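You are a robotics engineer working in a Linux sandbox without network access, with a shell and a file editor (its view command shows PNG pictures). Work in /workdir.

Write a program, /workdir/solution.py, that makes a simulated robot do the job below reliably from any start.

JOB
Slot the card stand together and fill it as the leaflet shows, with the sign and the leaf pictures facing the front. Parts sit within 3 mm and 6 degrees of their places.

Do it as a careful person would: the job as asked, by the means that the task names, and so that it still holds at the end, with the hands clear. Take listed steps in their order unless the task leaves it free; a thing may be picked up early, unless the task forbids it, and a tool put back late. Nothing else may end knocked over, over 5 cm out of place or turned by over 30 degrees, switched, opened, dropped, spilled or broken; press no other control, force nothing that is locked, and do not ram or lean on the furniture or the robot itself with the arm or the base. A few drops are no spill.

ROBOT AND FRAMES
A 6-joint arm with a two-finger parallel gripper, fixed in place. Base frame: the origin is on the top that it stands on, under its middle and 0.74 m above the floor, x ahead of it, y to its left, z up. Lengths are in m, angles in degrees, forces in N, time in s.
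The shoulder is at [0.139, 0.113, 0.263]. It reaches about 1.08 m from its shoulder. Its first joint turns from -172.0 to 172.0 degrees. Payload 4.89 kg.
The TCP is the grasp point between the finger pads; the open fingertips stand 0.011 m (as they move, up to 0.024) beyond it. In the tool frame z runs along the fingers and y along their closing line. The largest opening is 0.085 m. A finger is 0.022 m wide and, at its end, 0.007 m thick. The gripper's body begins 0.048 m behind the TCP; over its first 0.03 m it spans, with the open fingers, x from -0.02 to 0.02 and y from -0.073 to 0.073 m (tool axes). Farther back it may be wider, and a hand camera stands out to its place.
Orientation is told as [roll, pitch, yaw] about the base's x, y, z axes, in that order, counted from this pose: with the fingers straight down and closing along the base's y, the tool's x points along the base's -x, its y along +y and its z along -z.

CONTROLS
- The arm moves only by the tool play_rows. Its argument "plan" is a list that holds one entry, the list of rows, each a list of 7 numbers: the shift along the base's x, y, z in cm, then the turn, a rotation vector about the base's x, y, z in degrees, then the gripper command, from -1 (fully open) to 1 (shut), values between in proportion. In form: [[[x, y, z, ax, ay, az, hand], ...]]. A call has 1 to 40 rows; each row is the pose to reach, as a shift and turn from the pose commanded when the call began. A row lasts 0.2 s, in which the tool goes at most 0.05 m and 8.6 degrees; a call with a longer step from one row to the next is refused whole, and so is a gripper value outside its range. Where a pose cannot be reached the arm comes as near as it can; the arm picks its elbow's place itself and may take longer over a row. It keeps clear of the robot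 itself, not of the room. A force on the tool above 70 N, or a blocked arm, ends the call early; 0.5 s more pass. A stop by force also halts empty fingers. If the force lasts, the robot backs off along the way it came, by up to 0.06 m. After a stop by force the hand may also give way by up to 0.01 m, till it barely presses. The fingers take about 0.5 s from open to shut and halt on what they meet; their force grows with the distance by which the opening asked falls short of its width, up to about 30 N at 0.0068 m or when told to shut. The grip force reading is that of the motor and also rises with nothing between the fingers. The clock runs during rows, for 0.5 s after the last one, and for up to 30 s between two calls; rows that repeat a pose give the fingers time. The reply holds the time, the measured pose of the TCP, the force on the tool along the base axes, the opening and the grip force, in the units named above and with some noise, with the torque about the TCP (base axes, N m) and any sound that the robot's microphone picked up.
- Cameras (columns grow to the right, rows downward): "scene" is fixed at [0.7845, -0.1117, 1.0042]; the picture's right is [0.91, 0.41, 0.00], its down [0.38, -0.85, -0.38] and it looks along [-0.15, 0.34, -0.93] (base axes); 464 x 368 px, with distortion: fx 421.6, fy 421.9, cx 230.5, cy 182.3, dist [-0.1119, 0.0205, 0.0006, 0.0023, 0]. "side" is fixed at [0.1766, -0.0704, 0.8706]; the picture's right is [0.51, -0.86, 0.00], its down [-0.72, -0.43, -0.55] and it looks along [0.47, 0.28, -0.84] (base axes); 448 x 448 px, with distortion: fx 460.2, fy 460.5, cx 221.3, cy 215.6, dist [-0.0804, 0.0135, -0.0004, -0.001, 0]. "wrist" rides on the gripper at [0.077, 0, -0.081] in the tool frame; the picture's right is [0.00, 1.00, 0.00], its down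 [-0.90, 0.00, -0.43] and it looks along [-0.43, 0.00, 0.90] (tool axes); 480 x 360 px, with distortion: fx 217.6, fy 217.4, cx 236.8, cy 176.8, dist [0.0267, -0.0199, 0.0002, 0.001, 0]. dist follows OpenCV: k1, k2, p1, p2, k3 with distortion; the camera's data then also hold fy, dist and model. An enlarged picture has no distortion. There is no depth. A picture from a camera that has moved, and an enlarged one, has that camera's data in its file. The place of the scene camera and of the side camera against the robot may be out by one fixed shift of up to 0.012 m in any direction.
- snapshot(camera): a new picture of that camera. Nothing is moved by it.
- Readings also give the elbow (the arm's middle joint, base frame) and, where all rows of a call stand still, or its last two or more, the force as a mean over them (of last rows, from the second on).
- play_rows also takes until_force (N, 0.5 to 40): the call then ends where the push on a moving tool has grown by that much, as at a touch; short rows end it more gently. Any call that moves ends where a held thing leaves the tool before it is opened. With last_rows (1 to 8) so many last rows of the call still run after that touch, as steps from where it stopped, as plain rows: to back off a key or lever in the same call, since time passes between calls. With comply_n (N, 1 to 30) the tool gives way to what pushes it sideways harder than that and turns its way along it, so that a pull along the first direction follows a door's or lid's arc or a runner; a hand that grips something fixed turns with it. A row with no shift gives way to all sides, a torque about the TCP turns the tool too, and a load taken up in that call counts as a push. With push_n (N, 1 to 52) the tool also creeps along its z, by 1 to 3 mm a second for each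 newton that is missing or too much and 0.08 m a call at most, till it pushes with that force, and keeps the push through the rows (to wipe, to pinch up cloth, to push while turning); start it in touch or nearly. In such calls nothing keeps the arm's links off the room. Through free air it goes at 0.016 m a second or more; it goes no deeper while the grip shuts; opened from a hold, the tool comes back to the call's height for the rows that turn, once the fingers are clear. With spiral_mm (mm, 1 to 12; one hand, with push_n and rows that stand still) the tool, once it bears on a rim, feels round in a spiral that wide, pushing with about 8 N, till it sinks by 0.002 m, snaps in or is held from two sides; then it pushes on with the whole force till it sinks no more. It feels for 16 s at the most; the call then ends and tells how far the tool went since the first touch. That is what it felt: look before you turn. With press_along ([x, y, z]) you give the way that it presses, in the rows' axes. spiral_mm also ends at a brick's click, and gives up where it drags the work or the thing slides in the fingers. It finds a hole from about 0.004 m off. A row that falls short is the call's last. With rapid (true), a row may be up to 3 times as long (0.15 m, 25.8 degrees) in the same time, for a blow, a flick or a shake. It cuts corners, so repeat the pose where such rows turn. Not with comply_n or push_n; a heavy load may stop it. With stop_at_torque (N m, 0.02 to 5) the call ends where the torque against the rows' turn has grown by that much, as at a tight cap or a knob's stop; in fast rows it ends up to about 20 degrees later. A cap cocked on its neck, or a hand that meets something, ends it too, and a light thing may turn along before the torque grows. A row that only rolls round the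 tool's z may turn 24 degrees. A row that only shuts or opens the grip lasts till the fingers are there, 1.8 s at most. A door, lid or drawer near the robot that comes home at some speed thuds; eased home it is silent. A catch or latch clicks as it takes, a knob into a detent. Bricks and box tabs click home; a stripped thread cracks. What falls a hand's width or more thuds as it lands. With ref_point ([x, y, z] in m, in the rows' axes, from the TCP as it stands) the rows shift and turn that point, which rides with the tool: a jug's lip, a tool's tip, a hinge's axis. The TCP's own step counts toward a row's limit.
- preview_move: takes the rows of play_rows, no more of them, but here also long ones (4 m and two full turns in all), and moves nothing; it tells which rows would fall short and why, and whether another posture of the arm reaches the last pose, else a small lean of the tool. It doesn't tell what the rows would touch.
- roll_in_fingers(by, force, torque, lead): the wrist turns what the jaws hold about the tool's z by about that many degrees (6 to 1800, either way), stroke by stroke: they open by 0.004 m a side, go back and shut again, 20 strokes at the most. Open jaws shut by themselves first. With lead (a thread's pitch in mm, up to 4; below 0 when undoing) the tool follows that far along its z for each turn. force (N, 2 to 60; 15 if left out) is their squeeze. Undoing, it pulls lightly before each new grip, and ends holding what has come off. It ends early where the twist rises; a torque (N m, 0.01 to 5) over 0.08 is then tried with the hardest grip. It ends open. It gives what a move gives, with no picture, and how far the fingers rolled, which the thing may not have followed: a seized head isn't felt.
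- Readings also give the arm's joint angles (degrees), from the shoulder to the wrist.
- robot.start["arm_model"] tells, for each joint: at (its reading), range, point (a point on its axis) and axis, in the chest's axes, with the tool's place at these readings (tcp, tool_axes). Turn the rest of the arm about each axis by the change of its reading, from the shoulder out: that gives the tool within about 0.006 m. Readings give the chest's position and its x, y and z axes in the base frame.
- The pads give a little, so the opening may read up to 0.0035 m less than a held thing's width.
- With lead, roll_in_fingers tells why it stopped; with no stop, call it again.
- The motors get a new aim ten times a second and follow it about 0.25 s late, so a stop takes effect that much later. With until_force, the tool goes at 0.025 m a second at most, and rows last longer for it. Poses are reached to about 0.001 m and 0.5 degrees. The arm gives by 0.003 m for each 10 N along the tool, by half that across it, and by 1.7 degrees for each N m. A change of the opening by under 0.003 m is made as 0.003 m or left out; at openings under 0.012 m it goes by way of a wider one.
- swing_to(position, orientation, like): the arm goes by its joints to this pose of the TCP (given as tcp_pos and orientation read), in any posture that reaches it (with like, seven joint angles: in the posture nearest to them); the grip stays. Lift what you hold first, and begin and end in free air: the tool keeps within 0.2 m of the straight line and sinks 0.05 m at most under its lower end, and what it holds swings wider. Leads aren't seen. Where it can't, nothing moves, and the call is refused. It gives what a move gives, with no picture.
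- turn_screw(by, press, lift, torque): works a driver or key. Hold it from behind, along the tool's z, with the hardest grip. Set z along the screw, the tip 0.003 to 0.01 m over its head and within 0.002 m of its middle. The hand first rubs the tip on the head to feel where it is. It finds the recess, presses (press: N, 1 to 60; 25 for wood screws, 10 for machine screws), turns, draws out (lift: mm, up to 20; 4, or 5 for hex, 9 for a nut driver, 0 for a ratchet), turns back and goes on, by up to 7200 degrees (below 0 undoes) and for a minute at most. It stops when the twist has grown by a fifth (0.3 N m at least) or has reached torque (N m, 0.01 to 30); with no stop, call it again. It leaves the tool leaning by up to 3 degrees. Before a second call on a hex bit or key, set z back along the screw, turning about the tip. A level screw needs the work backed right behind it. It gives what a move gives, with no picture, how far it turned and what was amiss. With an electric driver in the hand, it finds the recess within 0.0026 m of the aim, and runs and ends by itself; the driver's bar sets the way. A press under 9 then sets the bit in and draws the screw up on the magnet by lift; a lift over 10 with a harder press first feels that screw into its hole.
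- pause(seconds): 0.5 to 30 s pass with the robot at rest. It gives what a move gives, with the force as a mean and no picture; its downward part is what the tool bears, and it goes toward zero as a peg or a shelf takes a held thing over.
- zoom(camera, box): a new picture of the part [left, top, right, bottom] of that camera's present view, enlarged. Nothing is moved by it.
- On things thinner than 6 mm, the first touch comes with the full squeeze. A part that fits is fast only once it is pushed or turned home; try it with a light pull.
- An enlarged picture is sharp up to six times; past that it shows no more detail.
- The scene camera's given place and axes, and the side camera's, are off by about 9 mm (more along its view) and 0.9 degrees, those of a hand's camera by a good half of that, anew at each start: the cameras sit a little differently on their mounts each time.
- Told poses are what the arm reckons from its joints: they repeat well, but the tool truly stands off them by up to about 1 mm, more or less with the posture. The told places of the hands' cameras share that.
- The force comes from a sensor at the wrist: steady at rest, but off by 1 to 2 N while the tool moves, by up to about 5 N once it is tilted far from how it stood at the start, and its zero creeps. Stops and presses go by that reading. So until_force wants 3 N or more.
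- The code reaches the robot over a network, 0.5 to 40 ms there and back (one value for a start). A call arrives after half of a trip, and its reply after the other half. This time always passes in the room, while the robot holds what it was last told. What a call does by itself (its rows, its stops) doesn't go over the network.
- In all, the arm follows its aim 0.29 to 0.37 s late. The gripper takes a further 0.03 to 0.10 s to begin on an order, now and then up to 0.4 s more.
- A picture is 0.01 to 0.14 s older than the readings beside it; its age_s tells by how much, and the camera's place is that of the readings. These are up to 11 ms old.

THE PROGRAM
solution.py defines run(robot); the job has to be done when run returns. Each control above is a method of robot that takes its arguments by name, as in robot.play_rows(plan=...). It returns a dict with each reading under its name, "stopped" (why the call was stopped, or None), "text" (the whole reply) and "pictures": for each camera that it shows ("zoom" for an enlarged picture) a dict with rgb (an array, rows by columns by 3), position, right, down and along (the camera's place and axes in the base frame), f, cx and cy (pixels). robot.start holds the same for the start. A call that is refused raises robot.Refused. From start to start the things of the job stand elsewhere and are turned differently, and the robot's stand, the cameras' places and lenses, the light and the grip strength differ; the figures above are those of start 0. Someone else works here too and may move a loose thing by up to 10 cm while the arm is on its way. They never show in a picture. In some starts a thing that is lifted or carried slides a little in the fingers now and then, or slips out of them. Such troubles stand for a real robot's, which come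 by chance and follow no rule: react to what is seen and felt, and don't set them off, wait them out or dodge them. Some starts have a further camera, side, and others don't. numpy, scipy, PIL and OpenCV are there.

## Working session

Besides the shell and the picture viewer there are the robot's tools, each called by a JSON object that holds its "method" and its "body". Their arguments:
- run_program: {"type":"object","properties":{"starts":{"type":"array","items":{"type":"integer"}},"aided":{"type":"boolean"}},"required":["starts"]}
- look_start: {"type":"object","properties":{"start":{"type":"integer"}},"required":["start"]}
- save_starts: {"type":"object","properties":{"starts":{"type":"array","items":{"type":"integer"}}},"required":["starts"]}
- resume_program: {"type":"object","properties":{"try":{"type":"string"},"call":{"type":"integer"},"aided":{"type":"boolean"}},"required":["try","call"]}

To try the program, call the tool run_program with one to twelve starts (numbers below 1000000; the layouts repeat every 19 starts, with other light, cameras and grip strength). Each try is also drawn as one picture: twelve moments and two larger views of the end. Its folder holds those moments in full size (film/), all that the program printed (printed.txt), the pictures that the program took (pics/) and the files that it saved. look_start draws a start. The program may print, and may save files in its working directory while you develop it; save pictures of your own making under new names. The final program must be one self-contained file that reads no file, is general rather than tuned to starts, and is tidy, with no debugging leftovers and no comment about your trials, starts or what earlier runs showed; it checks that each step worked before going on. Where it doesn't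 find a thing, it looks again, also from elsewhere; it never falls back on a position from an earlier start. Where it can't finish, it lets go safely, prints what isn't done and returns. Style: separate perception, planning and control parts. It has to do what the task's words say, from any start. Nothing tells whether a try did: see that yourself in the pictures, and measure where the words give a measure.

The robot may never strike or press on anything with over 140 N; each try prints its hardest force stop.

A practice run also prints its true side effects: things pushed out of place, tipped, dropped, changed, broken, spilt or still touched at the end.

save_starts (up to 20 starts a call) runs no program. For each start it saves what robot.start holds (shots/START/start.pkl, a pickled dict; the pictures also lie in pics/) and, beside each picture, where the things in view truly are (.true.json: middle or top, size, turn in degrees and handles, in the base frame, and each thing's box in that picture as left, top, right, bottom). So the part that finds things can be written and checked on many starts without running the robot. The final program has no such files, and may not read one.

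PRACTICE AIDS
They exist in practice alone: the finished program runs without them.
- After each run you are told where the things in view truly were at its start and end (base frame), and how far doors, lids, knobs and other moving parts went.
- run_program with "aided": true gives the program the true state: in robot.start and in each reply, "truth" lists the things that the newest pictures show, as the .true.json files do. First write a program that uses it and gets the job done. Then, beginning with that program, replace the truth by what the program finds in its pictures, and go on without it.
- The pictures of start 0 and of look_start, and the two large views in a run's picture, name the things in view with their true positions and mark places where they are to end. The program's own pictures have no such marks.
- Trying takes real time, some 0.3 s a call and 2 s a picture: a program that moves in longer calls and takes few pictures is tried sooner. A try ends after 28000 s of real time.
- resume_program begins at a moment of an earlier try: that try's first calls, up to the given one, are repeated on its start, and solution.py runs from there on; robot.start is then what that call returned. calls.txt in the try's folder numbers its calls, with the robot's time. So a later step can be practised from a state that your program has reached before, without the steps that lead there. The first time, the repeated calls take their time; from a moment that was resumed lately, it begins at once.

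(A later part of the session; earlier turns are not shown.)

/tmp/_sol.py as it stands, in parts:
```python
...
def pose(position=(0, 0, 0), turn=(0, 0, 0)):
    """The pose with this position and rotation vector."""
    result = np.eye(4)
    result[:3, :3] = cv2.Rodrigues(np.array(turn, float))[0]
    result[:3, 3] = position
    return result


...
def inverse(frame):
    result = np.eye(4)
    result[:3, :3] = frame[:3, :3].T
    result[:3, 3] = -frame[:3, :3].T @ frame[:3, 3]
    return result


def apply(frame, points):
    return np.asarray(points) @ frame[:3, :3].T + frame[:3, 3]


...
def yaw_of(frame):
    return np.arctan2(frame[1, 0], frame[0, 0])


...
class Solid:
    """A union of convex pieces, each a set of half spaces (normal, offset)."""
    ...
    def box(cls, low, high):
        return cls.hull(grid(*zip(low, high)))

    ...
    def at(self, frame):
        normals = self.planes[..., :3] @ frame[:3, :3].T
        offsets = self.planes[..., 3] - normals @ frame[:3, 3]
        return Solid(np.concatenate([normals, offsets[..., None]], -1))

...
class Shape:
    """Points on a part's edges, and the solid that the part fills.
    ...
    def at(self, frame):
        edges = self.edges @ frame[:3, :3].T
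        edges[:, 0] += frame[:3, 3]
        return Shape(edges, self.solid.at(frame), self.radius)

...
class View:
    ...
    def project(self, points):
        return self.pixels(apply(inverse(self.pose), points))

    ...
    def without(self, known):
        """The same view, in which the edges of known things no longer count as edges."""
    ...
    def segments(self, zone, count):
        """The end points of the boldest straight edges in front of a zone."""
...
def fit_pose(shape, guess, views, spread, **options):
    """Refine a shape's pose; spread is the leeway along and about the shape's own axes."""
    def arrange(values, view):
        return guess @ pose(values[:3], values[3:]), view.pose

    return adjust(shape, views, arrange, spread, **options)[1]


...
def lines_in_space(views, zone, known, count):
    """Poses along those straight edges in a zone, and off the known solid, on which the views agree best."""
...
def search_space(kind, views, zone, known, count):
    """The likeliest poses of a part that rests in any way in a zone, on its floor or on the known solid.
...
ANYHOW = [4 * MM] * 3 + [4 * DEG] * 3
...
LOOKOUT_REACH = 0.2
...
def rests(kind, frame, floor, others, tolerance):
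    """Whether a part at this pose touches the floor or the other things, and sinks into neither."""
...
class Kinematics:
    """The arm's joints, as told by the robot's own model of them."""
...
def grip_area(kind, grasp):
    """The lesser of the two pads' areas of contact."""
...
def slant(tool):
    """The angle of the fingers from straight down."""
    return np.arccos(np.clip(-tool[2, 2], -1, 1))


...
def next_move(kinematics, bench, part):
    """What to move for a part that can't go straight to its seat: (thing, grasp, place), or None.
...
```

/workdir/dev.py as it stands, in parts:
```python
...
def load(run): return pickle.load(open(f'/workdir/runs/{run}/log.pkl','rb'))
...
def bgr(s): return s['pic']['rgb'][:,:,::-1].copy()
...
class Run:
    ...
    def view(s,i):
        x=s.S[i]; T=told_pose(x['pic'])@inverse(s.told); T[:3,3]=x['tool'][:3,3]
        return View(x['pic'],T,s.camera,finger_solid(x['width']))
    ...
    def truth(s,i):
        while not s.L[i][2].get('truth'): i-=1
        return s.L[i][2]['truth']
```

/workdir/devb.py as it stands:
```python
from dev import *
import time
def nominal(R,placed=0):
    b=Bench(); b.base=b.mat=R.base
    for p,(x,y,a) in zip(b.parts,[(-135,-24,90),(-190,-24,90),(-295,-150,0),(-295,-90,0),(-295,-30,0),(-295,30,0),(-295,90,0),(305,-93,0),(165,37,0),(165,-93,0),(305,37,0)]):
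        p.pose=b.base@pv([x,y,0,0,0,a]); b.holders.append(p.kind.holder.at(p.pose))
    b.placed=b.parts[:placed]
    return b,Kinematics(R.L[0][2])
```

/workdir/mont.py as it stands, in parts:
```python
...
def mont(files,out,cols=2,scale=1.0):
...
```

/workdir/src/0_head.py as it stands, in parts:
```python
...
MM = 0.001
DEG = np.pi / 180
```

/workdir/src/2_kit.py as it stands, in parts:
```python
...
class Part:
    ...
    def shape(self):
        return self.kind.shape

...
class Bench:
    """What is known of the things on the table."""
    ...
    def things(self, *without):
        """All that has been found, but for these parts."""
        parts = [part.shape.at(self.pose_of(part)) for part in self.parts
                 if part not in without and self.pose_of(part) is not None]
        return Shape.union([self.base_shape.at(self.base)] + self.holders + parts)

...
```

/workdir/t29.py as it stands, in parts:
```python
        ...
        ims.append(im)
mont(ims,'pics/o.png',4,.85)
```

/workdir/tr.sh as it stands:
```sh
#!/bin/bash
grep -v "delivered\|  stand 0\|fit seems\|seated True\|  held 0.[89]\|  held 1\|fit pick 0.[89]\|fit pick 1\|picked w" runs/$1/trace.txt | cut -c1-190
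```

```bash
cd /workdir; cat >> devb.py <<'EOF'
def dumped(run):
    return pickle.load(open(f'/workdir/runs/{run}/dump.pkl','rb'))
def bench_of(R,d):
    b=Bench(); b.base=d['base']; b.mat=R.base
    for p,T in zip(b.parts,d['poses']): p.pose=T
    b.placed=b.parts[:d['placed']]; b.holders=[Shape(e,Solid(s)) for e,s in d['holders']]
    return b,b.parts[d['part']]
def show_move(b,r):
    return None if r is None else (r[0].name,'faces' if r[1].by_faces else 'edges',round(r[1].width*1000),round(slant(r[0].pose@r[1].tool)/DEG),round(slant(r[2]@r[1].tool)/DEG),round(grip_area(r[0].kind,r[1])*1e6),apply(inverse(b.base)@r[2],r[0].kind.middle)*1000,r[2][2,:3])
EOF
cat > t32.py <<'EOF'
from devb import *
import sys
for run in sys.argv[1:]:
    R=Run(run); K=Kinematics(R.L[0][2]); seen=set()
    for d in dumped(run):
        b,p=bench_of(R,d)
        if p.pose is None or d['arg']: continue
        key=(p.name,tuple((p.pose[:3,3]*100).round()))
        if key in seen: continue
        seen.add(key); t=time.time()
        print(run,d['i'],p.name,apply(inverse(b.base)@p.pose,p.kind.middle)*1000,p.pose[2,:3],'->',show_move(b,next_move(K,b,p)),round(time.time()-t,1),flush=True)
EOF
python t32.py 014_start26 014_start28
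```

```text
014_start26 49 right stepped side [-100.97  -41.65   28.89] [-0.01 -0.98 -0.19] -> ('right stepped side', 'edges', 61, 18, 75, 101, array([-109.98, -127.65,   65.  ]), array([-1.,  0.,  0.])) 6.4
014_start26 83 right stepped side [-112.6   -65.86   23.75] [-0.32 -0.95  0.01] -> ('left stepped side', 'faces', 6, 0, 0, 297, array([-154.98,   82.35,   66.  ]), array([0., 0., 1.])) 25.5
014_start28 91 left stepped side [-73.14 -12.51  34.8 ] [-0.    0.97  0.22] -> ('left stepped side', 'edges', 63, 17, 60, 70, array([-109.18, -128.27,   66.04]), array([0., 0., 1.])) 1.7
014_start28 126 left stepped side [ -85.31 -170.44    3.4 ] [-0.  1. -0.] -> ('left stepped side', 'edges', 63, 15, 75, 47, array([-109.18, -128.27,   66.04]), array([0., 0., 1.])) 1.4
014_start28 340 red card box [ 18.02 -91.68  30.57] [ 0.   -0.76  0.65] -> ('red card box', 'edges', 78, 43, 75, 47, array([-108.63, -128.22,   53.63]), array([1., 0., 0.])) 3.0
```

{"method": "run_program", "body": {"starts": [29,30,31,32,33,34], "aided": true}}

```text
start 29: the program ran to its end; ended at 742 s after 381 calls; force stops 0; side effects: none; picture: runs/015_start29/film.png
truly, at the start (base frame, m): stand base middle [0.763, 0.22, 0.024], turned -1.0 degrees; stepped side middle [0.628, 0.199, 0.075], turned -1.0 degrees; stepped side middle [0.573, 0.2, 0.075], turned -1.0 degrees; sign rail middle [0.466, 0.075, 0.039], turned -1.0 degrees; plain rail middle [0.467, 0.135, 0.039], turned -1.0 degrees; plain rail middle [0.467, 0.195, 0.039], turned -1.0 degrees; plain rail middle [0.468, 0.255, 0.039], turned -1.0 degrees; plain rail middle [0.469, 0.315, 0.039], turned -1.0 degrees; red card box middle [1.067, 0.123, 0.048], turned -1.0 degrees; yellow card box middle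 [0.928, 0.255, 0.048], turned -1.0 degrees; green card box middle [0.927, 0.125, 0.048], turned -1.0 degrees; purple card box middle [1.068, 0.253, 0.048], turned -1.0 degrees; grey project board middle [0.763, 0.197, 0.014], turned -1.0 degrees
truly, at the end (base frame, m): stand base middle [0.763, 0.22, 0.024], turned -1.0 degrees; stepped side middle [0.799, 0.227, 0.094], turned -1.0 degrees; stepped side middle [0.727, 0.228, 0.094], turned -1.0 degrees; sign rail middle [0.762, 0.175, 0.07], turned -1.0 degrees; plain rail middle [0.762, 0.2, 0.09], turned -1.0 degrees; plain rail middle [0.763, 0.252, 0.13], turned -1.0 degrees; plain rail middle [0.763, 0.226, 0.11], turned -1.0 degrees; plain rail middle [0.763, 0.279, 0.15], turned -1.0 degrees; red card box middle [0.762, 0.187, 0.119], turned -1.0 degrees; yellow card box middle [0.761, 0.213, 0.139], turned -1.0 degrees; green card box middle [0.763, 0.24, 0.159], turned -1.0 degrees; purple card box middle [0.774, 0.265, 0.172], turned -1.0 degrees; grey project board middle [0.763, 0.197, 0.014], turned -1.0 degrees
Setback: dropped
Setback: dropped
Setback: dropped
Setback: dropped
Stopped, because the purple card box wasn't found. Not in place: purple card box.
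cpu 133 calls 382

start 30: the program ran to its end; ended at 742 s after 394 calls; force stops 0; side effects: none; picture: runs/015_start30/film.png
truly, at the start (base frame, m): stand base middle [0.625, -0.324, 0.024], turned -44.0 degrees; stepped side middle [0.512, -0.246, 0.075], turned -44.0 degrees; stepped side middle [0.473, -0.208, 0.075], turned -44.0 degrees; sign rail middle [0.31, -0.225, 0.039], turned -44.0 degrees; plain rail middle [0.351, -0.182, 0.039], turned -44.0 degrees; plain rail middle [0.393, -0.139, 0.039], turned -44.0 degrees; plain rail middle [0.435, -0.096, 0.039], turned -44.0 degrees; plain rail middle [0.477, -0.053, 0.039], turned -44.0 degrees; red card box middle [0.778, -0.603, 0.048], turned -44.0 degrees; yellow card box middle [0.768, -0.413, 0.048], turned -44.0 degrees; green card box middle [0.678, -0.506, 0.048], turned -44.0 degrees; purple card box middle [0.869, -0.51, 0.048], turned -44.0 degrees
truly, at the end (base frame, m): stand base middle [0.624, -0.325, 0.024], turned -44.0 degrees; stepped side middle [0.655, -0.345, 0.094], turned -44.0 degrees; stepped side middle [0.603, -0.295, 0.094], turned -44.0 degrees; sign rail middle [0.591, -0.358, 0.07], turned -44.0 degrees; plain rail middle [0.61, -0.34, 0.09], turned -44.0 degrees; plain rail middle [0.628, -0.321, 0.11], turned -44.0 degrees; plain rail middle [0.646, -0.303, 0.13], turned -44.0 degrees; plain rail middle [0.664, -0.284, 0.15], turned -44.0 degrees; red card box middle [0.6, -0.35, 0.119], turned -45.0 degrees; yellow card box middle [0.619, -0.331, 0.139], turned -45.0 degrees; green card box middle [0.636, -0.312, 0.159], turned -44.0 degrees; purple card box middle [0.656, -0.293, 0.179], turned -44.0 degrees
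Setback: dropped
Setback: dropped
Setback: dropped
Setback: dropped
cpu 112 calls 395

start 31: the program ran to its end; ended at 287 s after 98 calls; force stops 0; side effects: none; picture: runs/015_start31/film.png
truly, at the start (base frame, m): stand base middle [0.76, 0.23, 0.024], turned 0.0 degrees; stepped side middle [0.625, 0.208, 0.075], turned 0.0 degrees; stepped side middle [0.57, 0.208, 0.075], turned 0.0 degrees; sign rail middle [0.465, 0.082, 0.039], turned 0.0 degrees; plain rail middle [0.465, 0.142, 0.039], turned 0.0 degrees; plain rail middle [0.465, 0.202, 0.039], turned 0.0 degrees; plain rail middle [0.465, 0.262, 0.039], turned 0.0 degrees; plain rail middle [0.465, 0.322, 0.039], turned 0.0 degrees; red card box middle [1.065, 0.137, 0.048], turned 0.0 degrees; yellow card box middle [0.925, 0.267, 0.048], turned 0.0 degrees; green card box middle [0.925, 0.137, 0.048], turned 0.0 degrees; purple card box middle [1.065, 0.267, 0.048], turned 0.0 degrees; green leaf blotter middle [0.237, 0.373, 0.024], turned 0.0 degrees; red leaf blotter middle [0.237, 0.275, 0.024], turned 0.0 degrees; leaf press leaflet middle [0.025, 0.564, 0.133], turned 0.0 degrees; felt pad middle [0.237, 0.177, 0.024], turned 0.0 degrees
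truly, at the end (base frame, m): stand base middle [0.76, 0.23, 0.024], turned 0.0 degrees; stepped side middle [0.803, 0.227, 0.042], turned -172.0 degrees; stepped side middle [0.57, 0.208, 0.075], turned 0.0 degrees; sign rail middle [0.465, 0.082, 0.039], turned 0.0 degrees; plain rail middle [0.465, 0.142, 0.039], turned 0.0 degrees; plain rail middle [0.465, 0.202, 0.039], turned 0.0 degrees; plain rail middle [0.465, 0.262, 0.039], turned 0.0 degrees; plain rail middle [0.465, 0.322, 0.039], turned 0.0 degrees; red card box middle [1.065, 0.137, 0.048], turned 0.0 degrees; yellow card box middle [0.925, 0.267, 0.048], turned 0.0 degrees; green card box middle [0.925, 0.137, 0.048], turned 0.0 degrees; purple card box middle [1.065, 0.267, 0.048], turned 0.0 degrees; green leaf blotter middle [0.237, 0.373, 0.024], turned 0.0 degrees; red leaf blotter middle [0.237, 0.275, 0.024], turned 0.0 degrees; leaf press leaflet middle [0.025, 0.564, 0.133], turned 0.0 degrees; felt pad middle [0.237, 0.177, 0.024], turned 0.0 degrees
Setback: dropped
Stopped, because the right stepped side wasn't found. Not in place: right stepped side, left stepped side, sign rail, plain rail 1, plain rail 2, plain rail 3, plain rail 4, red card box, yellow card box, green card box, purple card box.
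cpu 111 calls 99

start 32: the program ran to its end; ended at 789 s after 397 calls; force stops 0; side effects: stand cards2 on the floor; picture: runs/015_start32/film.png
truly, at the start (base frame, m): stand base middle [0.761, 0.22, 0.024], turned 0.0 degrees; stepped side middle [0.626, 0.198, 0.075], turned 0.0 degrees; stepped side middle [0.571, 0.198, 0.075], turned 0.0 degrees; sign rail middle [0.466, 0.072, 0.039], turned 0.0 degrees; plain rail middle [0.466, 0.132, 0.039], turned 0.0 degrees; plain rail middle [0.466, 0.192, 0.039], turned 0.0 degrees; plain rail middle [0.466, 0.252, 0.039], turned 0.0 degrees; plain rail middle [0.466, 0.312, 0.039], turned 0.0 degrees; red card box middle [1.066, 0.127, 0.048], turned 0.0 degrees; yellow card box middle [0.926, 0.257, 0.048], turned 0.0 degrees; green card box middle [0.926, 0.127, 0.048], turned 0.0 degrees; purple card box middle [1.066, 0.257, 0.048], turned 0.0 degrees
truly, at the end (base frame, m): stand base middle [0.761, 0.22, 0.024], turned 0.0 degrees; stepped side middle [0.797, 0.227, 0.094], turned 0.0 degrees; stepped side middle [0.725, 0.227, 0.094], turned 0.0 degrees; sign rail middle [0.761, 0.173, 0.07], turned 0.0 degrees; plain rail middle [0.761, 0.199, 0.09], turned 0.0 degrees; plain rail middle [0.761, 0.226, 0.11], turned 0.0 degrees; plain rail middle [0.761, 0.252, 0.13], turned 0.0 degrees; plain rail middle [0.761, 0.278, 0.15], turned 0.0 degrees; red card box middle [0.762, 0.175, 0.119], turned 0.0 degrees; yellow card box middle [0.76, 0.198, 0.138], turned 0.0 degrees; green card box middle [0.792, -0.186, -0.732], turned -3.0 degrees; purple card box middle [1.066, 0.257, 0.048], turned 0.0 degrees
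Setback: dropped
Setback: dropped
Setback: dropped
Setback: stopped in row 6: the held thing left the tool; the commanded pose is now the measured one
Setback: dropped
Stopped, because the green card box wasn't found. Not in place: green card box, purple card box.
cpu 150 calls 398

start 33: the program ran to its end; ended at 287 s after 98 calls; force stops 0; side effects: none; picture: runs/015_start33/film.png
truly, at the start (base frame, m): stand base middle [0.76, 0.217, 0.024], turned 2.0 degrees; stepped side middle [0.625, 0.191, 0.075], turned 2.0 degrees; stepped side middle [0.57, 0.19, 0.075], turned 2.0 degrees; sign rail middle [0.469, 0.061, 0.039], turned 2.0 degrees; plain rail middle [0.467, 0.121, 0.039], turned 2.0 degrees; plain rail middle [0.465, 0.181, 0.039], turned 2.0 degrees; plain rail middle [0.464, 0.241, 0.039], turned 2.0 degrees; plain rail middle [0.462, 0.301, 0.039], turned 2.0 degrees; red card box middle [1.067, 0.132, 0.048], turned 2.0 degrees; yellow card box middle [0.924, 0.258, 0.048], turned 2.0 degrees; green card box middle [0.927, 0.128, 0.048], turned 2.0 degrees; purple card box middle [1.063, 0.262, 0.048], turned 2.0 degrees; card stand leaflet middle [0.703, 0.508, 0.133], turned 3.0 degrees; red leaf blotter middle [0.237, 0.275, 0.024], turned 0.0 degrees; green leaf blotter middle [0.237, 0.373, 0.024], turned 0.0 degrees; felt pad middle [0.237, 0.177, 0.024], turned 0.0 degrees
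truly, at the end (base frame, m): stand base middle [0.76, 0.217, 0.024], turned 2.0 degrees; stepped side middle [0.613, 0.205, 0.033], turned 2.0 degrees; stepped side middle [0.569, 0.19, 0.075], turned 2.0 degrees; sign rail middle [0.469, 0.061, 0.039], turned 2.0 degrees; plain rail middle [0.467, 0.121, 0.039], turned 2.0 degrees; plain rail middle [0.465, 0.181, 0.039], turned 2.0 degrees; plain rail middle [0.464, 0.241, 0.039], turned 2.0 degrees; plain rail middle [0.462, 0.301, 0.039], turned 2.0 degrees; red card box middle [1.067, 0.132, 0.048], turned 2.0 degrees; yellow card box middle [0.924, 0.258, 0.048], turned 2.0 degrees; green card box middle [0.927, 0.128, 0.048], turned 2.0 degrees; purple card box middle [1.063, 0.262, 0.048], turned 2.0 degrees; card stand leaflet middle [0.703, 0.508, 0.133], turned 3.0 degrees; red leaf blotter middle [0.237, 0.275, 0.024], turned 0.0 degrees; green leaf blotter middle [0.237, 0.373, 0.024], turned 0.0 degrees; felt pad middle [0.237, 0.177, 0.024], turned 0.0 degrees
Setback: dropped
Stopped, because the right stepped side wasn't found. Not in place: right stepped side, left stepped side, sign rail, plain rail 1, plain rail 2, plain rail 3, plain rail 4, red card box, yellow card box, green card box, purple card box.
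cpu 113 calls 99

start 34: the program ran to its end; ended at 943 s after 458 calls; force stops 0; side effects: none; picture: runs/015_start34/film.png
truly, at the start (base frame, m): stand base middle [0.764, 0.214, 0.024], turned -1.0 degrees; stepped side middle [0.629, 0.194, 0.075], turned -1.0 degrees; stepped side middle [0.574, 0.195, 0.075], turned -1.0 degrees; sign rail middle [0.466, 0.071, 0.039], turned -1.0 degrees; plain rail middle [0.467, 0.131, 0.039], turned -1.0 degrees; plain rail middle [0.469, 0.191, 0.039], turned -1.0 degrees; plain rail middle [0.47, 0.251, 0.039], turned -1.0 degrees; plain rail middle [0.471, 0.311, 0.039], turned -1.0 degrees; red card box middle [1.067, 0.113, 0.048], turned -1.0 degrees; yellow card box middle [0.93, 0.246, 0.048], turned -1.0 degrees; green card box middle [0.927, 0.117, 0.048], turned -1.0 degrees; purple card box middle [1.07, 0.243, 0.048], turned -1.0 degrees; green leaf blotter middle [0.237, 0.373, 0.024], turned 0.0 degrees; red leaf blotter middle [0.237, 0.275, 0.024], turned 0.0 degrees; leaf press leaflet middle [0.025, 0.564, 0.133], turned 0.0 degrees; felt pad middle [0.237, 0.177, 0.024], turned 0.0 degrees
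truly, at the end (base frame, m): stand base middle [0.768, 0.211, 0.024], turned 0.0 degrees; stepped side middle [0.805, 0.218, 0.094], turned 0.0 degrees; stepped side middle [0.733, 0.219, 0.094], turned 0.0 degrees; sign rail middle [0.768, 0.165, 0.07], turned 0.0 degrees; plain rail middle [0.768, 0.191, 0.09], turned 0.0 degrees; plain rail middle [0.768, 0.217, 0.11], turned 0.0 degrees; plain rail middle [0.769, 0.269, 0.15], turned 0.0 degrees; plain rail middle [0.769, 0.243, 0.13], turned 0.0 degrees; red card box middle [0.768, 0.178, 0.119], turned -1.0 degrees; yellow card box middle [0.769, 0.203, 0.139], turned 0.0 degrees; green card box middle [0.769, 0.229, 0.159], turned -1.0 degrees; purple card box middle [0.998, 0.184, 0.048], turned -151.0 degrees; green leaf blotter middle [0.237, 0.373, 0.024], turned 0.0 degrees; red leaf blotter middle [0.237, 0.275, 0.024], turned 0.0 degrees; leaf press leaflet middle [0.025, 0.564, 0.133], turned 0.0 degrees; felt pad middle [0.237, 0.177, 0.024], turned 0.0 degrees
Setback: dropped
Setback: the left stepped side didn't stay as it was set down
Setback: the left stepped side didn't go in
Setback: dropped
Setback: dropped
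Setback: dropped
Stopped, because the hand can't get at the purple card box. Not in place: purple card box.
cpu 192 calls 459
```

```bash
cd /workdir; for s in 29 31 33; do echo "--- $s"; ./tr.sh 015_start$s | tail -16; done; echo --- 32; ./tr.sh 015_start32 | tail -32;  echo --- 34; ./tr.sh 015_start34 | grep -v "insert [0-9]\|let go 0.0[0-9]"| tail -62
```

```text
--- 29
[311]   insert 5 [ 0.7   0.38  0.28  0.1  -0.21  0.03] [-0.5, 0.0, 1.5]
[311]   let go 0.0147 c=[763.02 240.01 159.94] up=[0. 0. 1.] yaw=-1 [-0.5, 0.0, 1.5]
[314] == purple card box [-24.   0.  86.] 30
[322] DROP purple card box 17 19 [764.9 265.2 320. ]
[324] install RAISED Setback('dropped')
[324]   let go 0.0 c=[788.86 264.67 272.65] up=[-0.  0.  1.] yaw=-1 [-0.5, -0.2, 0.6]
[332]    find_fallen purple card box None  6s
[338]    find_fallen purple card box None  5s
[344]    find_fallen purple card box None  4s
[350]    find_fallen purple card box None  4s
[356]    find_fallen purple card box None  6s
[362]    find_fallen purple card box None  5s
[368]    find_fallen purple card box None  6s
[374]    find_fallen purple card box None  4s
[380]    find_fallen purple card box None  7s
[380] install RAISED Impasse("the purple card box wasn't found")
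--- 31
[25] == right stepped side [10.  0. 82.] 0
[33] DROP right stepped side 10 14 [731.4 235.6 259.1]
[34]    SOUND heard thud
[35] install RAISED Setback('dropped')
[35]   let go 0.0 c=[731.52 226.16 242.72] up=[-0. -0.  1.] yaw=90 [-0.9, 0.1, 1.5]
[43]    find_fallen right stepped side None  9s
[49]    find_fallen right stepped side None  7s
[55]    find_fallen right stepped side 0.62/187/7 c=[597.91 346.41  67.1 ] up=[-0.9   0.44 -0.  ] yaw=90 7s
[61]    refit_fallen right stepped side None  1s
[67]    find_fallen right stepped side None  8s
[73]    find_fallen right stepped side None  7s
[79]    find_fallen right stepped side None  8s
[85]    find_fallen right stepped side None  9s
[91]    find_fallen right stepped side None  10s
[97]    find_fallen right stepped side None  7s
[97] install RAISED Impasse("the right stepped side wasn't found")
--- 33
[25] == right stepped side [10.  0. 82.] 0
[33] DROP right stepped side 7 14 [667.5 208.8 259.6]
[34]    SOUND heard thud
[35] install RAISED Setback('dropped')
[35]   let go 0.0 c=[667.8  198.8  242.96] up=[-0.   -0.01  1.  ] yaw=91 [0.9, -0.3, 0.1]
[43]    find_fallen right stepped side 0.63/252/5 c=[633.5  387.43  49.84] up=[ 0.8  -0.49 -0.36] yaw=-45 8s
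[49]    refit_fallen right stepped side None  1s
[55]    find_fallen right stepped side None  7s
[61]    find_fallen right stepped side None  7s
[67]    find_fallen right stepped side None  8s
[73]    find_fallen right stepped side None  7s
[79]    find_fallen right stepped side None  10s
[85]    find_fallen right stepped side None  8s
[91]    find_fallen right stepped side None  11s
[97]    find_fallen right stepped side None  10s
[97] install RAISED Impasse("the right stepped side wasn't found")
--- 32
[235] pick RAISED Setback('stopped in row 6: the held thing left the tool; the commanded pose is now the measured one')
[235] install RAISED Setback('stopped in row 6: the held thing left the tool; the commanded pose is now the measured one')
[235]   let go 0.0 c=[563.13 252.44  63.57] up=[ 0. -0.  1.] yaw=-0 [0.6, 0.2, -0.7]
[243]    find_fallen plain rail 3 0.96/249/21 c=[563.73 251.83  39.82] up=[ 0.01 -0.    1.  ] yaw=-1 6s
[249]    refit_fallen plain rail 3 0.99/264/26 c=[563.46 252.28  39.6 ] up=[-0. -0.  1.] yaw=-0 1s
[249] == plain rail 3 [ 0.  0. 64.] 0
[267]   insert 5 [ 0.47  0.48  0.25  0.2  -0.12 -0.01] [0.3, 0.9, 0.8]
[267]   let go 0.0061 c=[760.91 250.33 130.48] up=[0. 0. 1.] yaw=-0 [0.3, 0.9, 0.8]
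[270] == plain rail 4 [ 0.  0. 64.] 0
[286]   insert 5 [ 1.51  0.8  -0.06  0.23 -0.17  0.  ] [0.4, 0.3, -0.3]
[286]   let go 0.0061 c=[761.98 276.51 150.14] up=[0. 0. 1.] yaw=-0 [0.4, 0.3, -0.3]
[289] == red card box [-9.  0. 86.] 23
[307]   insert 5 [ 0.51  0.02  0.13 -0.03 -0.4   0.38] [1.0, -0.1, -0.7]
[307]   let go 0.0148 c=[760.81 185.04 118.28] up=[ 0.01 -0.    1.  ] yaw=0 [1.0, -0.1, -0.7]
[310] == yellow card box [33.  0. 85.] 8
[327]   insert 5 [ 0.89  0.49 -0.9  -0.    0.01 -0.28] [0.9, 0.3, 0.0]
[327]   let go 0.0148 c=[761.49 211.79 137.92] up=[-0. -0.  1.] yaw=-1 [0.9, 0.3, 0.0]
[330] == green card box [ 0.  0. 84.] 0
[338] DROP green card box 12 15 [802.  209.7 298.4]
[340] install RAISED Setback('dropped')
[340]   let go 0.0 c=[801.55 209.45 252.89] up=[ 0. -0.  1.] yaw=-0 [1.1, -0.3, -1.4]
[348]    find_fallen green card box None  5s
[354]    find_fallen green card box None  5s
[360]    find_fallen green card box None  4s
[366]    find_fallen green card box None  5s
[372]    find_fallen green card box None  6s
[378]    find_fallen green card box None  5s
[384]    find_fallen green card box None  5s
[385]    SOUND heard thud, thud, thud
[390]    find_fallen green card box None  6s
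[396]    find_fallen green card box None  4s
[396] install RAISED Impasse("the green card box wasn't found")
--- 34
[13] calibrate [ 79.8   5.3 -83.8] [763.91 213.21   8.39   0.     0.    -1.54] 1.00/924/16
[37] == right stepped side [10.  0. 82.] 0
[63] == left stepped side [10.  0. 82.] 0
[71] DROP left stepped side 11 15 [670.  221.2 275.7]
[72]    SOUND heard thud
[73] install RAISED Setback('dropped')
[73]   let go 0.0 c=[669.75 211.42 259.62] up=[-0. -0.  1.] yaw=89 [-0.2, 0.1, -0.5]
[81]    find_fallen left stepped side 0.86/509/14 c=[609.02 213.1   31.65] up=[-0.04 -1.    0.02] yaw=89 6s
[87]    refit_fallen left stepped side 0.86/676/17 c=[608.62 213.16  29.73] up=[-0. -1.  0.] yaw=89 1s
[87]   MOVE ('left stepped side', 'edges', 63, 'slants', 15, 75, 'area', 47, 'c=[-155.36   81.33   66.27] up=[0. 0. 1.] yaw=30') 2s
[87] == left stepped side [ 34. -18.  74.] 75
[89]     fit pick 0.79/235/13 
[108]    refit_fallen left stepped side None  1s
[108] install RAISED Setback("the left stepped side didn't stay as it was set down")
[114]    find_fallen left stepped side 0.81/499/13 c=[634.31 246.44  41.94] up=[0.07 0.96 0.28] yaw=29 8s
[120]    refit_fallen left stepped side 0.89/685/16 c=[634.38 246.38  39.08] up=[0.08 0.97 0.22] yaw=29 1s
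[120]   MOVE ('left stepped side', 'edges', 63, 'slants', 47, 30, 'area', 68, 'c=[-155.36   81.33   66.27] up=[0. 0. 1.] yaw=150') 2s
[120] == left stepped side [34. 13. 85.] 30
[141]    refit_fallen left stepped side 0.98/800/24 c=[610.57 298.22  74.98] up=[-0. -0.  1.] yaw=148 1s
[141] == left stepped side [10.  0. 82.] 0
[165] insert RAISED Setback("the left stepped side didn't go in")
[165] install RAISED Setback("the left stepped side didn't go in")
[179] == sign rail [ 0.  0. 64.] 0
[200] == plain rail 1 [ 0.  0. 64.] 0
[208] DROP plain rail 1 13 19 [639.6 166.4 257.4]
[210] install RAISED Setback('dropped')
[210]   let go 0.0 c=[639.71 166.4  224.01] up=[-0.  0.  1.] yaw=-2 [0.2, -0.1, -0.1]
[218]    find_fallen plain rail 1 0.93/352/19 c=[628.7  165.95  76.44] up=[0.66 0.03 0.75] yaw=-3 5s
[224]    refit_fallen plain rail 1 0.99/361/25 c=[628.22 166.22  75.97] up=[0.66 0.03 0.75] yaw=-3 1s
[224] == plain rail 1 [ 0.  0. 64.] 0
[245] == plain rail 2 [ 0.  0. 64.] 0
[266] == plain rail 3 [ 0.  0. 64.] 0
[286] == plain rail 4 [ 0.  0. 64.] 0
[294] DROP plain rail 4 5 19 [469.  251.8 231.3]
[296] install RAISED Setback('dropped')
[296]   let go 0.0 c=[468.92 251.63 197.49] up=[ 0.   -0.01  1.  ] yaw=-1 [0.4, -0.5, -0.7]
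[304]    find_fallen plain rail 4 0.94/240/19 c=[470.09 250.1   39.67] up=[ 0.01 -0.    1.  ] yaw=-2 6s
[310]    refit_fallen plain rail 4 0.99/251/27 c=[469.83 250.77  38.95] up=[0. 0. 1.] yaw=-2 1s
[310] == plain rail 4 [ 0.  0. 64.] 0
[328] == red card box [-9.  0. 86.] 23
[349] == yellow card box [33.  0. 85.] 8
[370] == green card box [ 0.  0. 84.] 0
[389] == purple card box [-24.   0.  86.] 30
[397] DROP purple card box 11 19 [920.  249.1 318.8]
[398]    SOUND heard thud
[399] install RAISED Setback('dropped')
[399]   let go 0.0 c=[944.23 248.44 271.51] up=[ 0.01 -0.    1.  ] yaw=-1 [0.3, -1.0, -0.6]
[407]    find_fallen purple card box 0.89/269/15 c=[923.2  186.03  23.67] up=[0.   0.98 0.19] yaw=157 6s
[413]    refit_fallen purple card box 0.99/369/23 c=[923.7  186.4   23.79] up=[0.   0.98 0.19] yaw=158 1s
[413]   MOVE ('purple card box', 'edges', 78, 'slants', 19, 75, 'area', 126, 'c=[-117.14 -124.31   53.98] up=[-1.  0.  0.] yaw=179') 2s
[413] == purple card box [ 8. 14. 39.] 90
[435]    refit_fallen purple card box 1.00/278/24 c=[651.75  86.5   62.05] up=[-1. -0. -0.] yaw=36 1s
[435]   MOVE ('purple card box', 'faces', 15, 'slants', 45, 45, 'area', 292, 'c=[229.5  -24.83  38.98] up=[0. 0. 1.] yaw=29') 1s
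[435] == purple card box [-5.  0. 85.] 45
[457]    refit_fallen purple card box 0.94/415/20 c=[997.94 183.17  47.79] up=[-0.  0. -1.] yaw=-152 1s
[457]   MOVE None 67s
[457] install RAISED Impasse("the hand can't get at the purple card box")
```

```bash
cd /workdir; cat mont.py; cat > t33.py <<'EOF'
from devb import *
import sys
# montage of views: run:i,i,i ...
ims=[]
for a in sys.argv[1:]:
    run,idx=a.split(':'); R=Run(run)
    for i in idx.split(','):
        j=max(k for k in R.S if k<=int(i)); im=bgr(R.S[j]); cv2.putText(im,f'{run[-7:]} {j}',(5,15),0,0.5,(0,0,255),1); ims.append(im)
ims=[cv2.resize(i,(480,360)) for i in ims]
while len(ims)%3: ims.append(np.zeros_like(ims[0]))
cv2.imwrite('pics/o.png',np.vstack([np.hstack(ims[k:k+3]) for k in range(0,len(ims),3)]))
EOF
python t33.py 015_start29:328,330,332 015_start31:39,41,43 015_start33:39,41,43 015_start32:344,346,348
```

```text
import sys,cv2,numpy as np
def mont(files,out,cols=2,scale=1.0):
    ims=[cv2.imread(f) if isinstance(f,str) else f for f in files]
    ims=[cv2.resize(i,None,fx=scale,fy=scale,interpolation=cv2.INTER_CUBIC if scale>1 else cv2.INTER_AREA) for i in ims]
    h=max(i.shape[0] for i in ims); w=max(i.shape[1] for i in ims)
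    rows=(len(ims)+cols-1)//cols
    M=np.zeros((rows*h,cols*w,3),np.uint8)
    for k,i in enumerate(ims):
        M[k//cols*h:k//cols*h+i.shape[0],k%cols*w:k%cols*w+i.shape[1]]=i
    cv2.imwrite(out,M)
if __name__=='__main__':
    mont(sys.argv[4:],sys.argv[1],int(sys.argv[2]),float(sys.argv[3]))
```

View /workdir/pics/o.png

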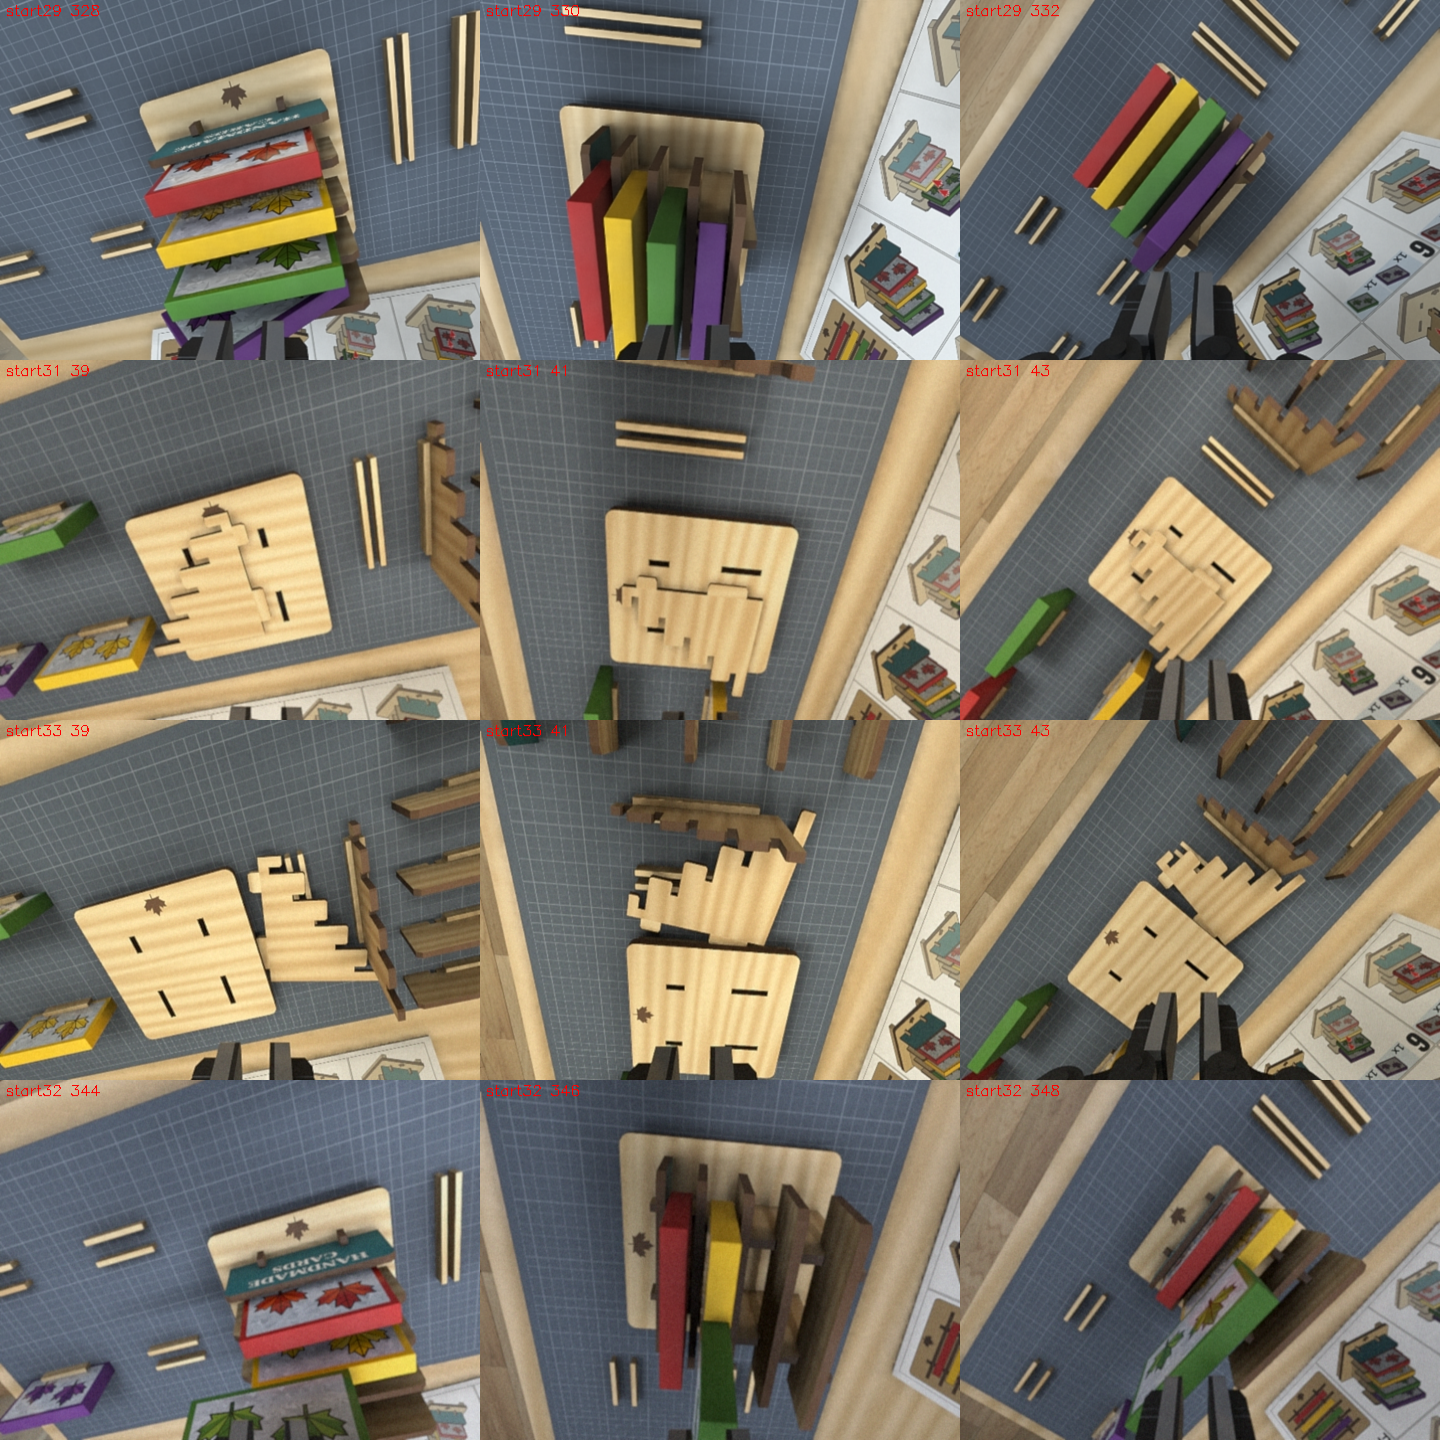

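```bash
cd /workdir; cat > t34.py <<'EOF'
from dev import *
import sys
R=Run(sys.argv[1])
for i in range(int(sys.argv[2]),int(sys.argv[3])):
    n,k,r=R.L[i]
    if 'tcp_pos' in r: print(i,n,len(k['plan'][0]) if 'plan' in k else '',k['plan'][0][-1][-1] if 'plan' in k else '',r['tcp_pos'],r['orientation'],r['force'],r['width'],r['finger_force'],(r['stopped'] or '')[:60])
    elif len(sys.argv)>4: print(i,n,[(t['name'],t.get('middle'),t.get('size')) for t in r.get('truth',[]) if sys.argv[4] in t['name']])
EOF
python t34.py 015_start32 336 352 green;  python t34.py 015_start32 380 388 green
```

```text
336 play_rows 3 1.0 [0.9251, 0.1256, 0.0931] [0.3, 0.0, 0.0] [-0.2, 0.7, 1.0] 0.0148 34.6 
337 play_rows 6 1.0 [0.925, 0.1254, 0.1168] [0.2, 0.0, 0.0] [0.7, 0.6, -2.5] 0.0148 34.6 
338 play_rows 13 1.0 [0.802, 0.2097, 0.2984] [-0.2, 0.0, -0.5] [1.5, -0.3, -2.1] 0.0148 35.0 
339 play_rows 3 0.46352941176470586 [0.8021, 0.2096, 0.2982] [-0.2, 0.0, -0.5] [1.1, -0.4, -1.3] 0.0227 0.1 
340 play_rows 5 1.0 [0.8021, 0.2096, 0.2982] [-0.2, 0.0, -0.5] [1.1, -0.3, -1.4] 0.0 27.6 
341 play_rows 3 0.7647058823529411 [0.8021, 0.2096, 0.2982] [-0.2, 0.0, -0.5] [1.2, -0.2, -1.4] 0.0101 0.0 
342 play_rows 4 0.7647058823529411 [0.8019, 0.2095, 0.3588] [-0.2, 0.0, -0.5] [1.3, 0.4, -1.0] 0.0101 0.1 
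343 play_rows 19 0.7647058823529411 [0.7834, 0.1407, 0.3043] [0.1, -9.9, 74.7] [0.3, 0.5, -1.6] 0.0101 0.0 
344 zoom [('green card box', None, [0.108, 0.015, 0.078])]
345 play_rows 15 0.7647058823529411 [0.7312, 0.2045, 0.3053] [-0.1, -10.2, 4.9] [0.7, 0.2, -1.6] 0.0101 0.1 
346 zoom [('green card box', None, [0.108, 0.015, 0.078])]
347 play_rows 11 0.7647058823529411 [0.797, 0.2051, 0.3135] [-0.1, 4.3, 39.8] [0.4, 0.6, -0.9] 0.0101 0.1 
348 zoom [('green card box', None, [0.108, 0.015, 0.078])]
349 play_rows 11 0.7647058823529411 [0.9062, 0.0573, 0.3057] [0.1, -10.2, 74.8] [0.3, 0.2, -2.2] 0.0101 0.0 
350 zoom [('green card box', None, [0.108, 0.015, 0.078])]
351 play_rows 15 0.7647058823529411 [0.8542, 0.12, 0.3046] [0.0, -10.0, 4.9] [0.9, 0.1, -1.7] 0.0101 0.0 
380 zoom [('green card box', None, [0.108, 0.015, 0.078])]
381 play_rows 17 0.7647058823529411 [0.8891, 0.3575, 0.2846] [0.0, -22.0, 4.9] [0.1, -0.6, -1.1] 0.0101 0.1 
382 zoom [('green card box', None, [0.108, 0.015, 0.078])]
383 play_rows 11 0.7647058823529411 [0.8578, 0.2397, 0.2382] [0.0, -38.5, 40.1] [-1.6, -4.5, 18.2] 0.0101 0.1 
384 zoom [('green card box', None, [0.108, 0.015, 0.078])]
385 play_rows 19 0.7647058823529411 [0.4934, -0.045, 0.2952] [-0.2, -13.8, 74.7] [0.4, -0.1, -2.2] 0.0101 0.0 
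386 zoom [('green card box', None, [0.108, 0.015, 0.078])]
387 play_rows 15 0.7647058823529411 [0.4386, 0.0147, 0.3045] [-0.1, -9.6, 4.5] [1.2, -0.3, -1.6] 0.0101 0.1 
```

```bash
cd /workdir; cat > t35.py <<'EOF'
from devb import *
import sys
run=sys.argv[1]; i=int(sys.argv[2])
R=Run(run); d=[d for d in dumped(run) if d['i']==i][0]; b,p=bench_of(R,d)
print([t for t in R.truth(i) if p.name.split()[-1] in t['name']])
idx=[k for k in R.S if i-5<=k<=i]; views=[R.view(k) for k in idx]; near=d['arg'][0]
known=b.things(p); fresh=[v.without(known) for v in views]
zone = Solid.box([-LOOKOUT_REACH, -LOOKOUT_REACH, -4 * MM], [LOOKOUT_REACH, LOOKOUT_REACH, 0.26]).at(near)
lines=lines_in_space(fresh,zone,known.solid,30)
for l in lines: print(l[:3,3]*1000,l[:3,0])
G=search_space(p.kind,fresh,zone,known.solid,100)
others=known.solid
for g in G[:25]:
    ok=rests(p.kind,g,b.floor,others,12*MM)
    f=fit_pose(p.kind.shape.at(pose(-p.kind.middle)),g@pose(p.kind.middle),views,ANYHOW,others=others,reaches=(5*MM,3*MM,1.5*MM),slack=.3*MM)
    print(ok,apply(g,p.kind.middle)*1000,g[2,:3],round(yaw_of(g)/DEG),'|',round(f.support,2),f.count,round(f.merit),f.pose[:3,3]*1000,rests(p.kind,f.pose@pose(-p.kind.middle),b.floor,others,3.5*MM))
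ims=[]
for v in fresh:
    im=cv2.resize(v.rgb[:,:,::-1],None,fx=1.5,fy=1.5)
    for a,c in v.segments(zone,70): cv2.line(im,tuple((a*1.5).astype(int).tolist()),tuple((c*1.5).astype(int).tolist()),(0,0,255),1)
    for l in lines:
        a,c=v.project(apply(l,[[-.01,0,0],[.01,0,0]])); cv2.line(im,tuple((a*1.5).astype(int).tolist()),tuple((c*1.5).astype(int).tolist()),(0,255,0),1)
    ims.append(im)
mont(ims,'pics/o.png',2)
EOF
python t35.py 015_start33 43
```

```text
[{'name': 'stepped side', 'centre': [0.613, 0.205, 0.033], 'size': [0.006, 0.13, 0.132], 'yaw': 2.0, 'tilt': 82, 'foot_top_z': [0.02, 0.046]}, {'name': 'stepped side', 'centre': [0.569, 0.19, 0.075], 'size': [0.006, 0.13, 0.132], 'yaw': 2.0, 'tilt': 1, 'foot_top_z': [0.009, 0.141]}]
[610.71 270.86  37.39] [ 0.98 -0.14 -0.14]
[731.7   28.2    9.96] [1.   0.02 0.  ]
[727.36 357.23   8.77] [ 1.    0.04 -0.02]
[805.98  30.09  10.4 ] [1.   0.02 0.  ]
[623.56 354.19   9.73] [ 1.    0.03 -0.01]
[701.65  27.65  10.35] [ 1.    0.01 -0.01]
[666.63 186.79  28.43] [ 0.15  0.99 -0.03]
[584.7  367.9   74.13] [ 0.43 -0.42  0.8 ]
[672.31 363.76 130.3 ] [ 0.28  0.6  -0.75]
[588.04 274.07  41.32] [ 0.98 -0.15 -0.15]
[829.97  30.77  11.51] [ 1.    0.02 -0.01]
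[673.08 370.03 119.26] [ 0.27  0.6  -0.75]
[621.69 269.3   35.65] [ 0.98 -0.14 -0.14]
[655.89 323.74 192.25] [ 0.31  0.37 -0.87]
[835.81 359.2    9.9 ] [1.   0.02 0.01]
[748.88 137.89 252.77] [ 1.    0.03 -0.  ]
[649.63 316.15 210.02] [ 0.31  0.37 -0.87]
[567.2  353.58   8.62] [1.   0.01 0.03]
[771.58  29.36  11.52] [1.   0.03 0.01]
[633.66  26.84  11.68] [ 1.    0.01 -0.04]
[780.3   33.96  61.15] [1.   0.03 0.06]
[588.62  38.84  38.86] [0.53 0.37 0.76]
[596.17  24.94   9.6 ] [1.   0.03 0.03]
[553.86 367.01  73.18] [ 0.56  0.42 -0.71]
[795.46 190.46  41.68] [ 1.   -0.02  0.05]
[732.37 197.55 205.99] [ 1.   -0.02  0.06]
[617.36 374.87  94.51] [ 0.12 -0.64  0.76]
[670.81 351.58 151.75] [ 0.3   0.61 -0.73]
[649.12 324.23 195.42] [ 0.48  0.29 -0.83]
[669.31 356.49   7.87] [ 1.    0.05 -0.03]
True [638.02 390.87  42.22] [ 0.36  0.48 -0.8 ] -166 | 0.65 261 6 [638.68 391.06  44.13] True
True [635.83 393.04  38.12] [ 0.36  0.48 -0.8 ] -166 | 0.67 269 7 [634.53 395.22  36.15] False
True [640.21 388.7   46.31] [ 0.36  0.48 -0.8 ] -166 | 0.7 264 7 [640.55 389.33  47.02] False
True [642.4  386.52  50.41] [ 0.36  0.48 -0.8 ] -166 | 0.66 250 7 [642.92 386.89  51.9 ] False
True [655.23 373.8   74.41] [ 0.36 -0.48  0.8 ] -166 | 0.66 161 6 [656.02 374.45  76.34] False
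True [644.59 384.35  54.51] [ 0.36  0.48 -0.8 ] -166 | 0.57 229 4 [644.75 384.87  55.54] False
True [629.18 388.36  46.18] [ 0.8  -0.48 -0.36] -45 | 0.66 257 6 [629.95 388.97  46.91] False
True [632.31 385.25  52.04] [ 0.8  -0.48 -0.36] -45 | 0.63 252 5 [633.5  387.43  49.84] True
True [635.44 382.15  57.9 ] [ 0.8  -0.48 -0.36] -45 | 0.55 216 2 [635.56 383.02  58.29] False
True [657.42 371.63  78.51] [ 0.36 -0.48  0.8 ] -166 | 0.6 155 4 [656.34 374.29  77.24] False
False [646.78 382.18  58.61] [ 0.36  0.48 -0.8 ] -166 | 0.62 242 4 [647.63 382.06  61.21] False
True [640.09 371.51  77.55] [-0.36  0.48  0.8 ] 14 | 0.65 221 4 [638.5  370.67  79.24] True
True [613.84 204.67  33.27] [-0.01 -0.99  0.14] 82 | 0.77 401 10 [613.65 204.95  33.72] False
False [648.98 380.01  62.71] [ 0.36  0.48 -0.8 ] -166 | 0.69 253 7 [648.33 381.72  61.89] False
False [640.14 377.49  66.69] [ 0.8  -0.48 -0.36] -45 | 0.62 236 4 [639.19 379.82  64.41] False
False [659.93 369.14  83.2 ] [ 0.36  0.48 -0.8 ] -166 | 0.44 108 -3 [658.96 370.61  81.3 ] False
False [651.17 377.83  66.81] [ 0.36  0.48 -0.8 ] -166 | 0.66 243 5 [650.39 380.09  64.76] False
True [612.28 372.41  74.03] [-0.8  -0.48  0.36] 135 | 0.59 260 5 [612.71 374.11  72.03] False
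False [662.12 366.97  87.3 ] [ 0.36  0.48 -0.8 ] -166 | 0.57 194 2 [660.47 369.42  84.26] False
False [653.36 375.66  70.91] [ 0.36  0.48 -0.8 ] -166 | 0.67 236 5 [653.8  377.52  69.65] False
False [653.91 363.1   93.78] [ 0.36  0.48 -0.8 ] -166 | 0.46 103 -3 [654.1  365.2   89.85] False
False [657.74 371.32  79.1 ] [ 0.36  0.48 -0.8 ] -166 | 0.6 205 4 [657.83 371.87  79.86] False
False [666.5  362.63  95.5 ] [ 0.36  0.48 -0.8 ] -166 | 0.51 107 0 [666.63 364.83  91.36] False
True [659.62 369.46  82.61] [ 0.36 -0.48  0.8 ] -166 | 0.6 144 4 [660.13 371.33  82.64] True
False [664.31 364.8   91.4 ] [ 0.36  0.48 -0.8 ] -166 | 0.49 105 -1 [664.96 364.5   91.71] False
```

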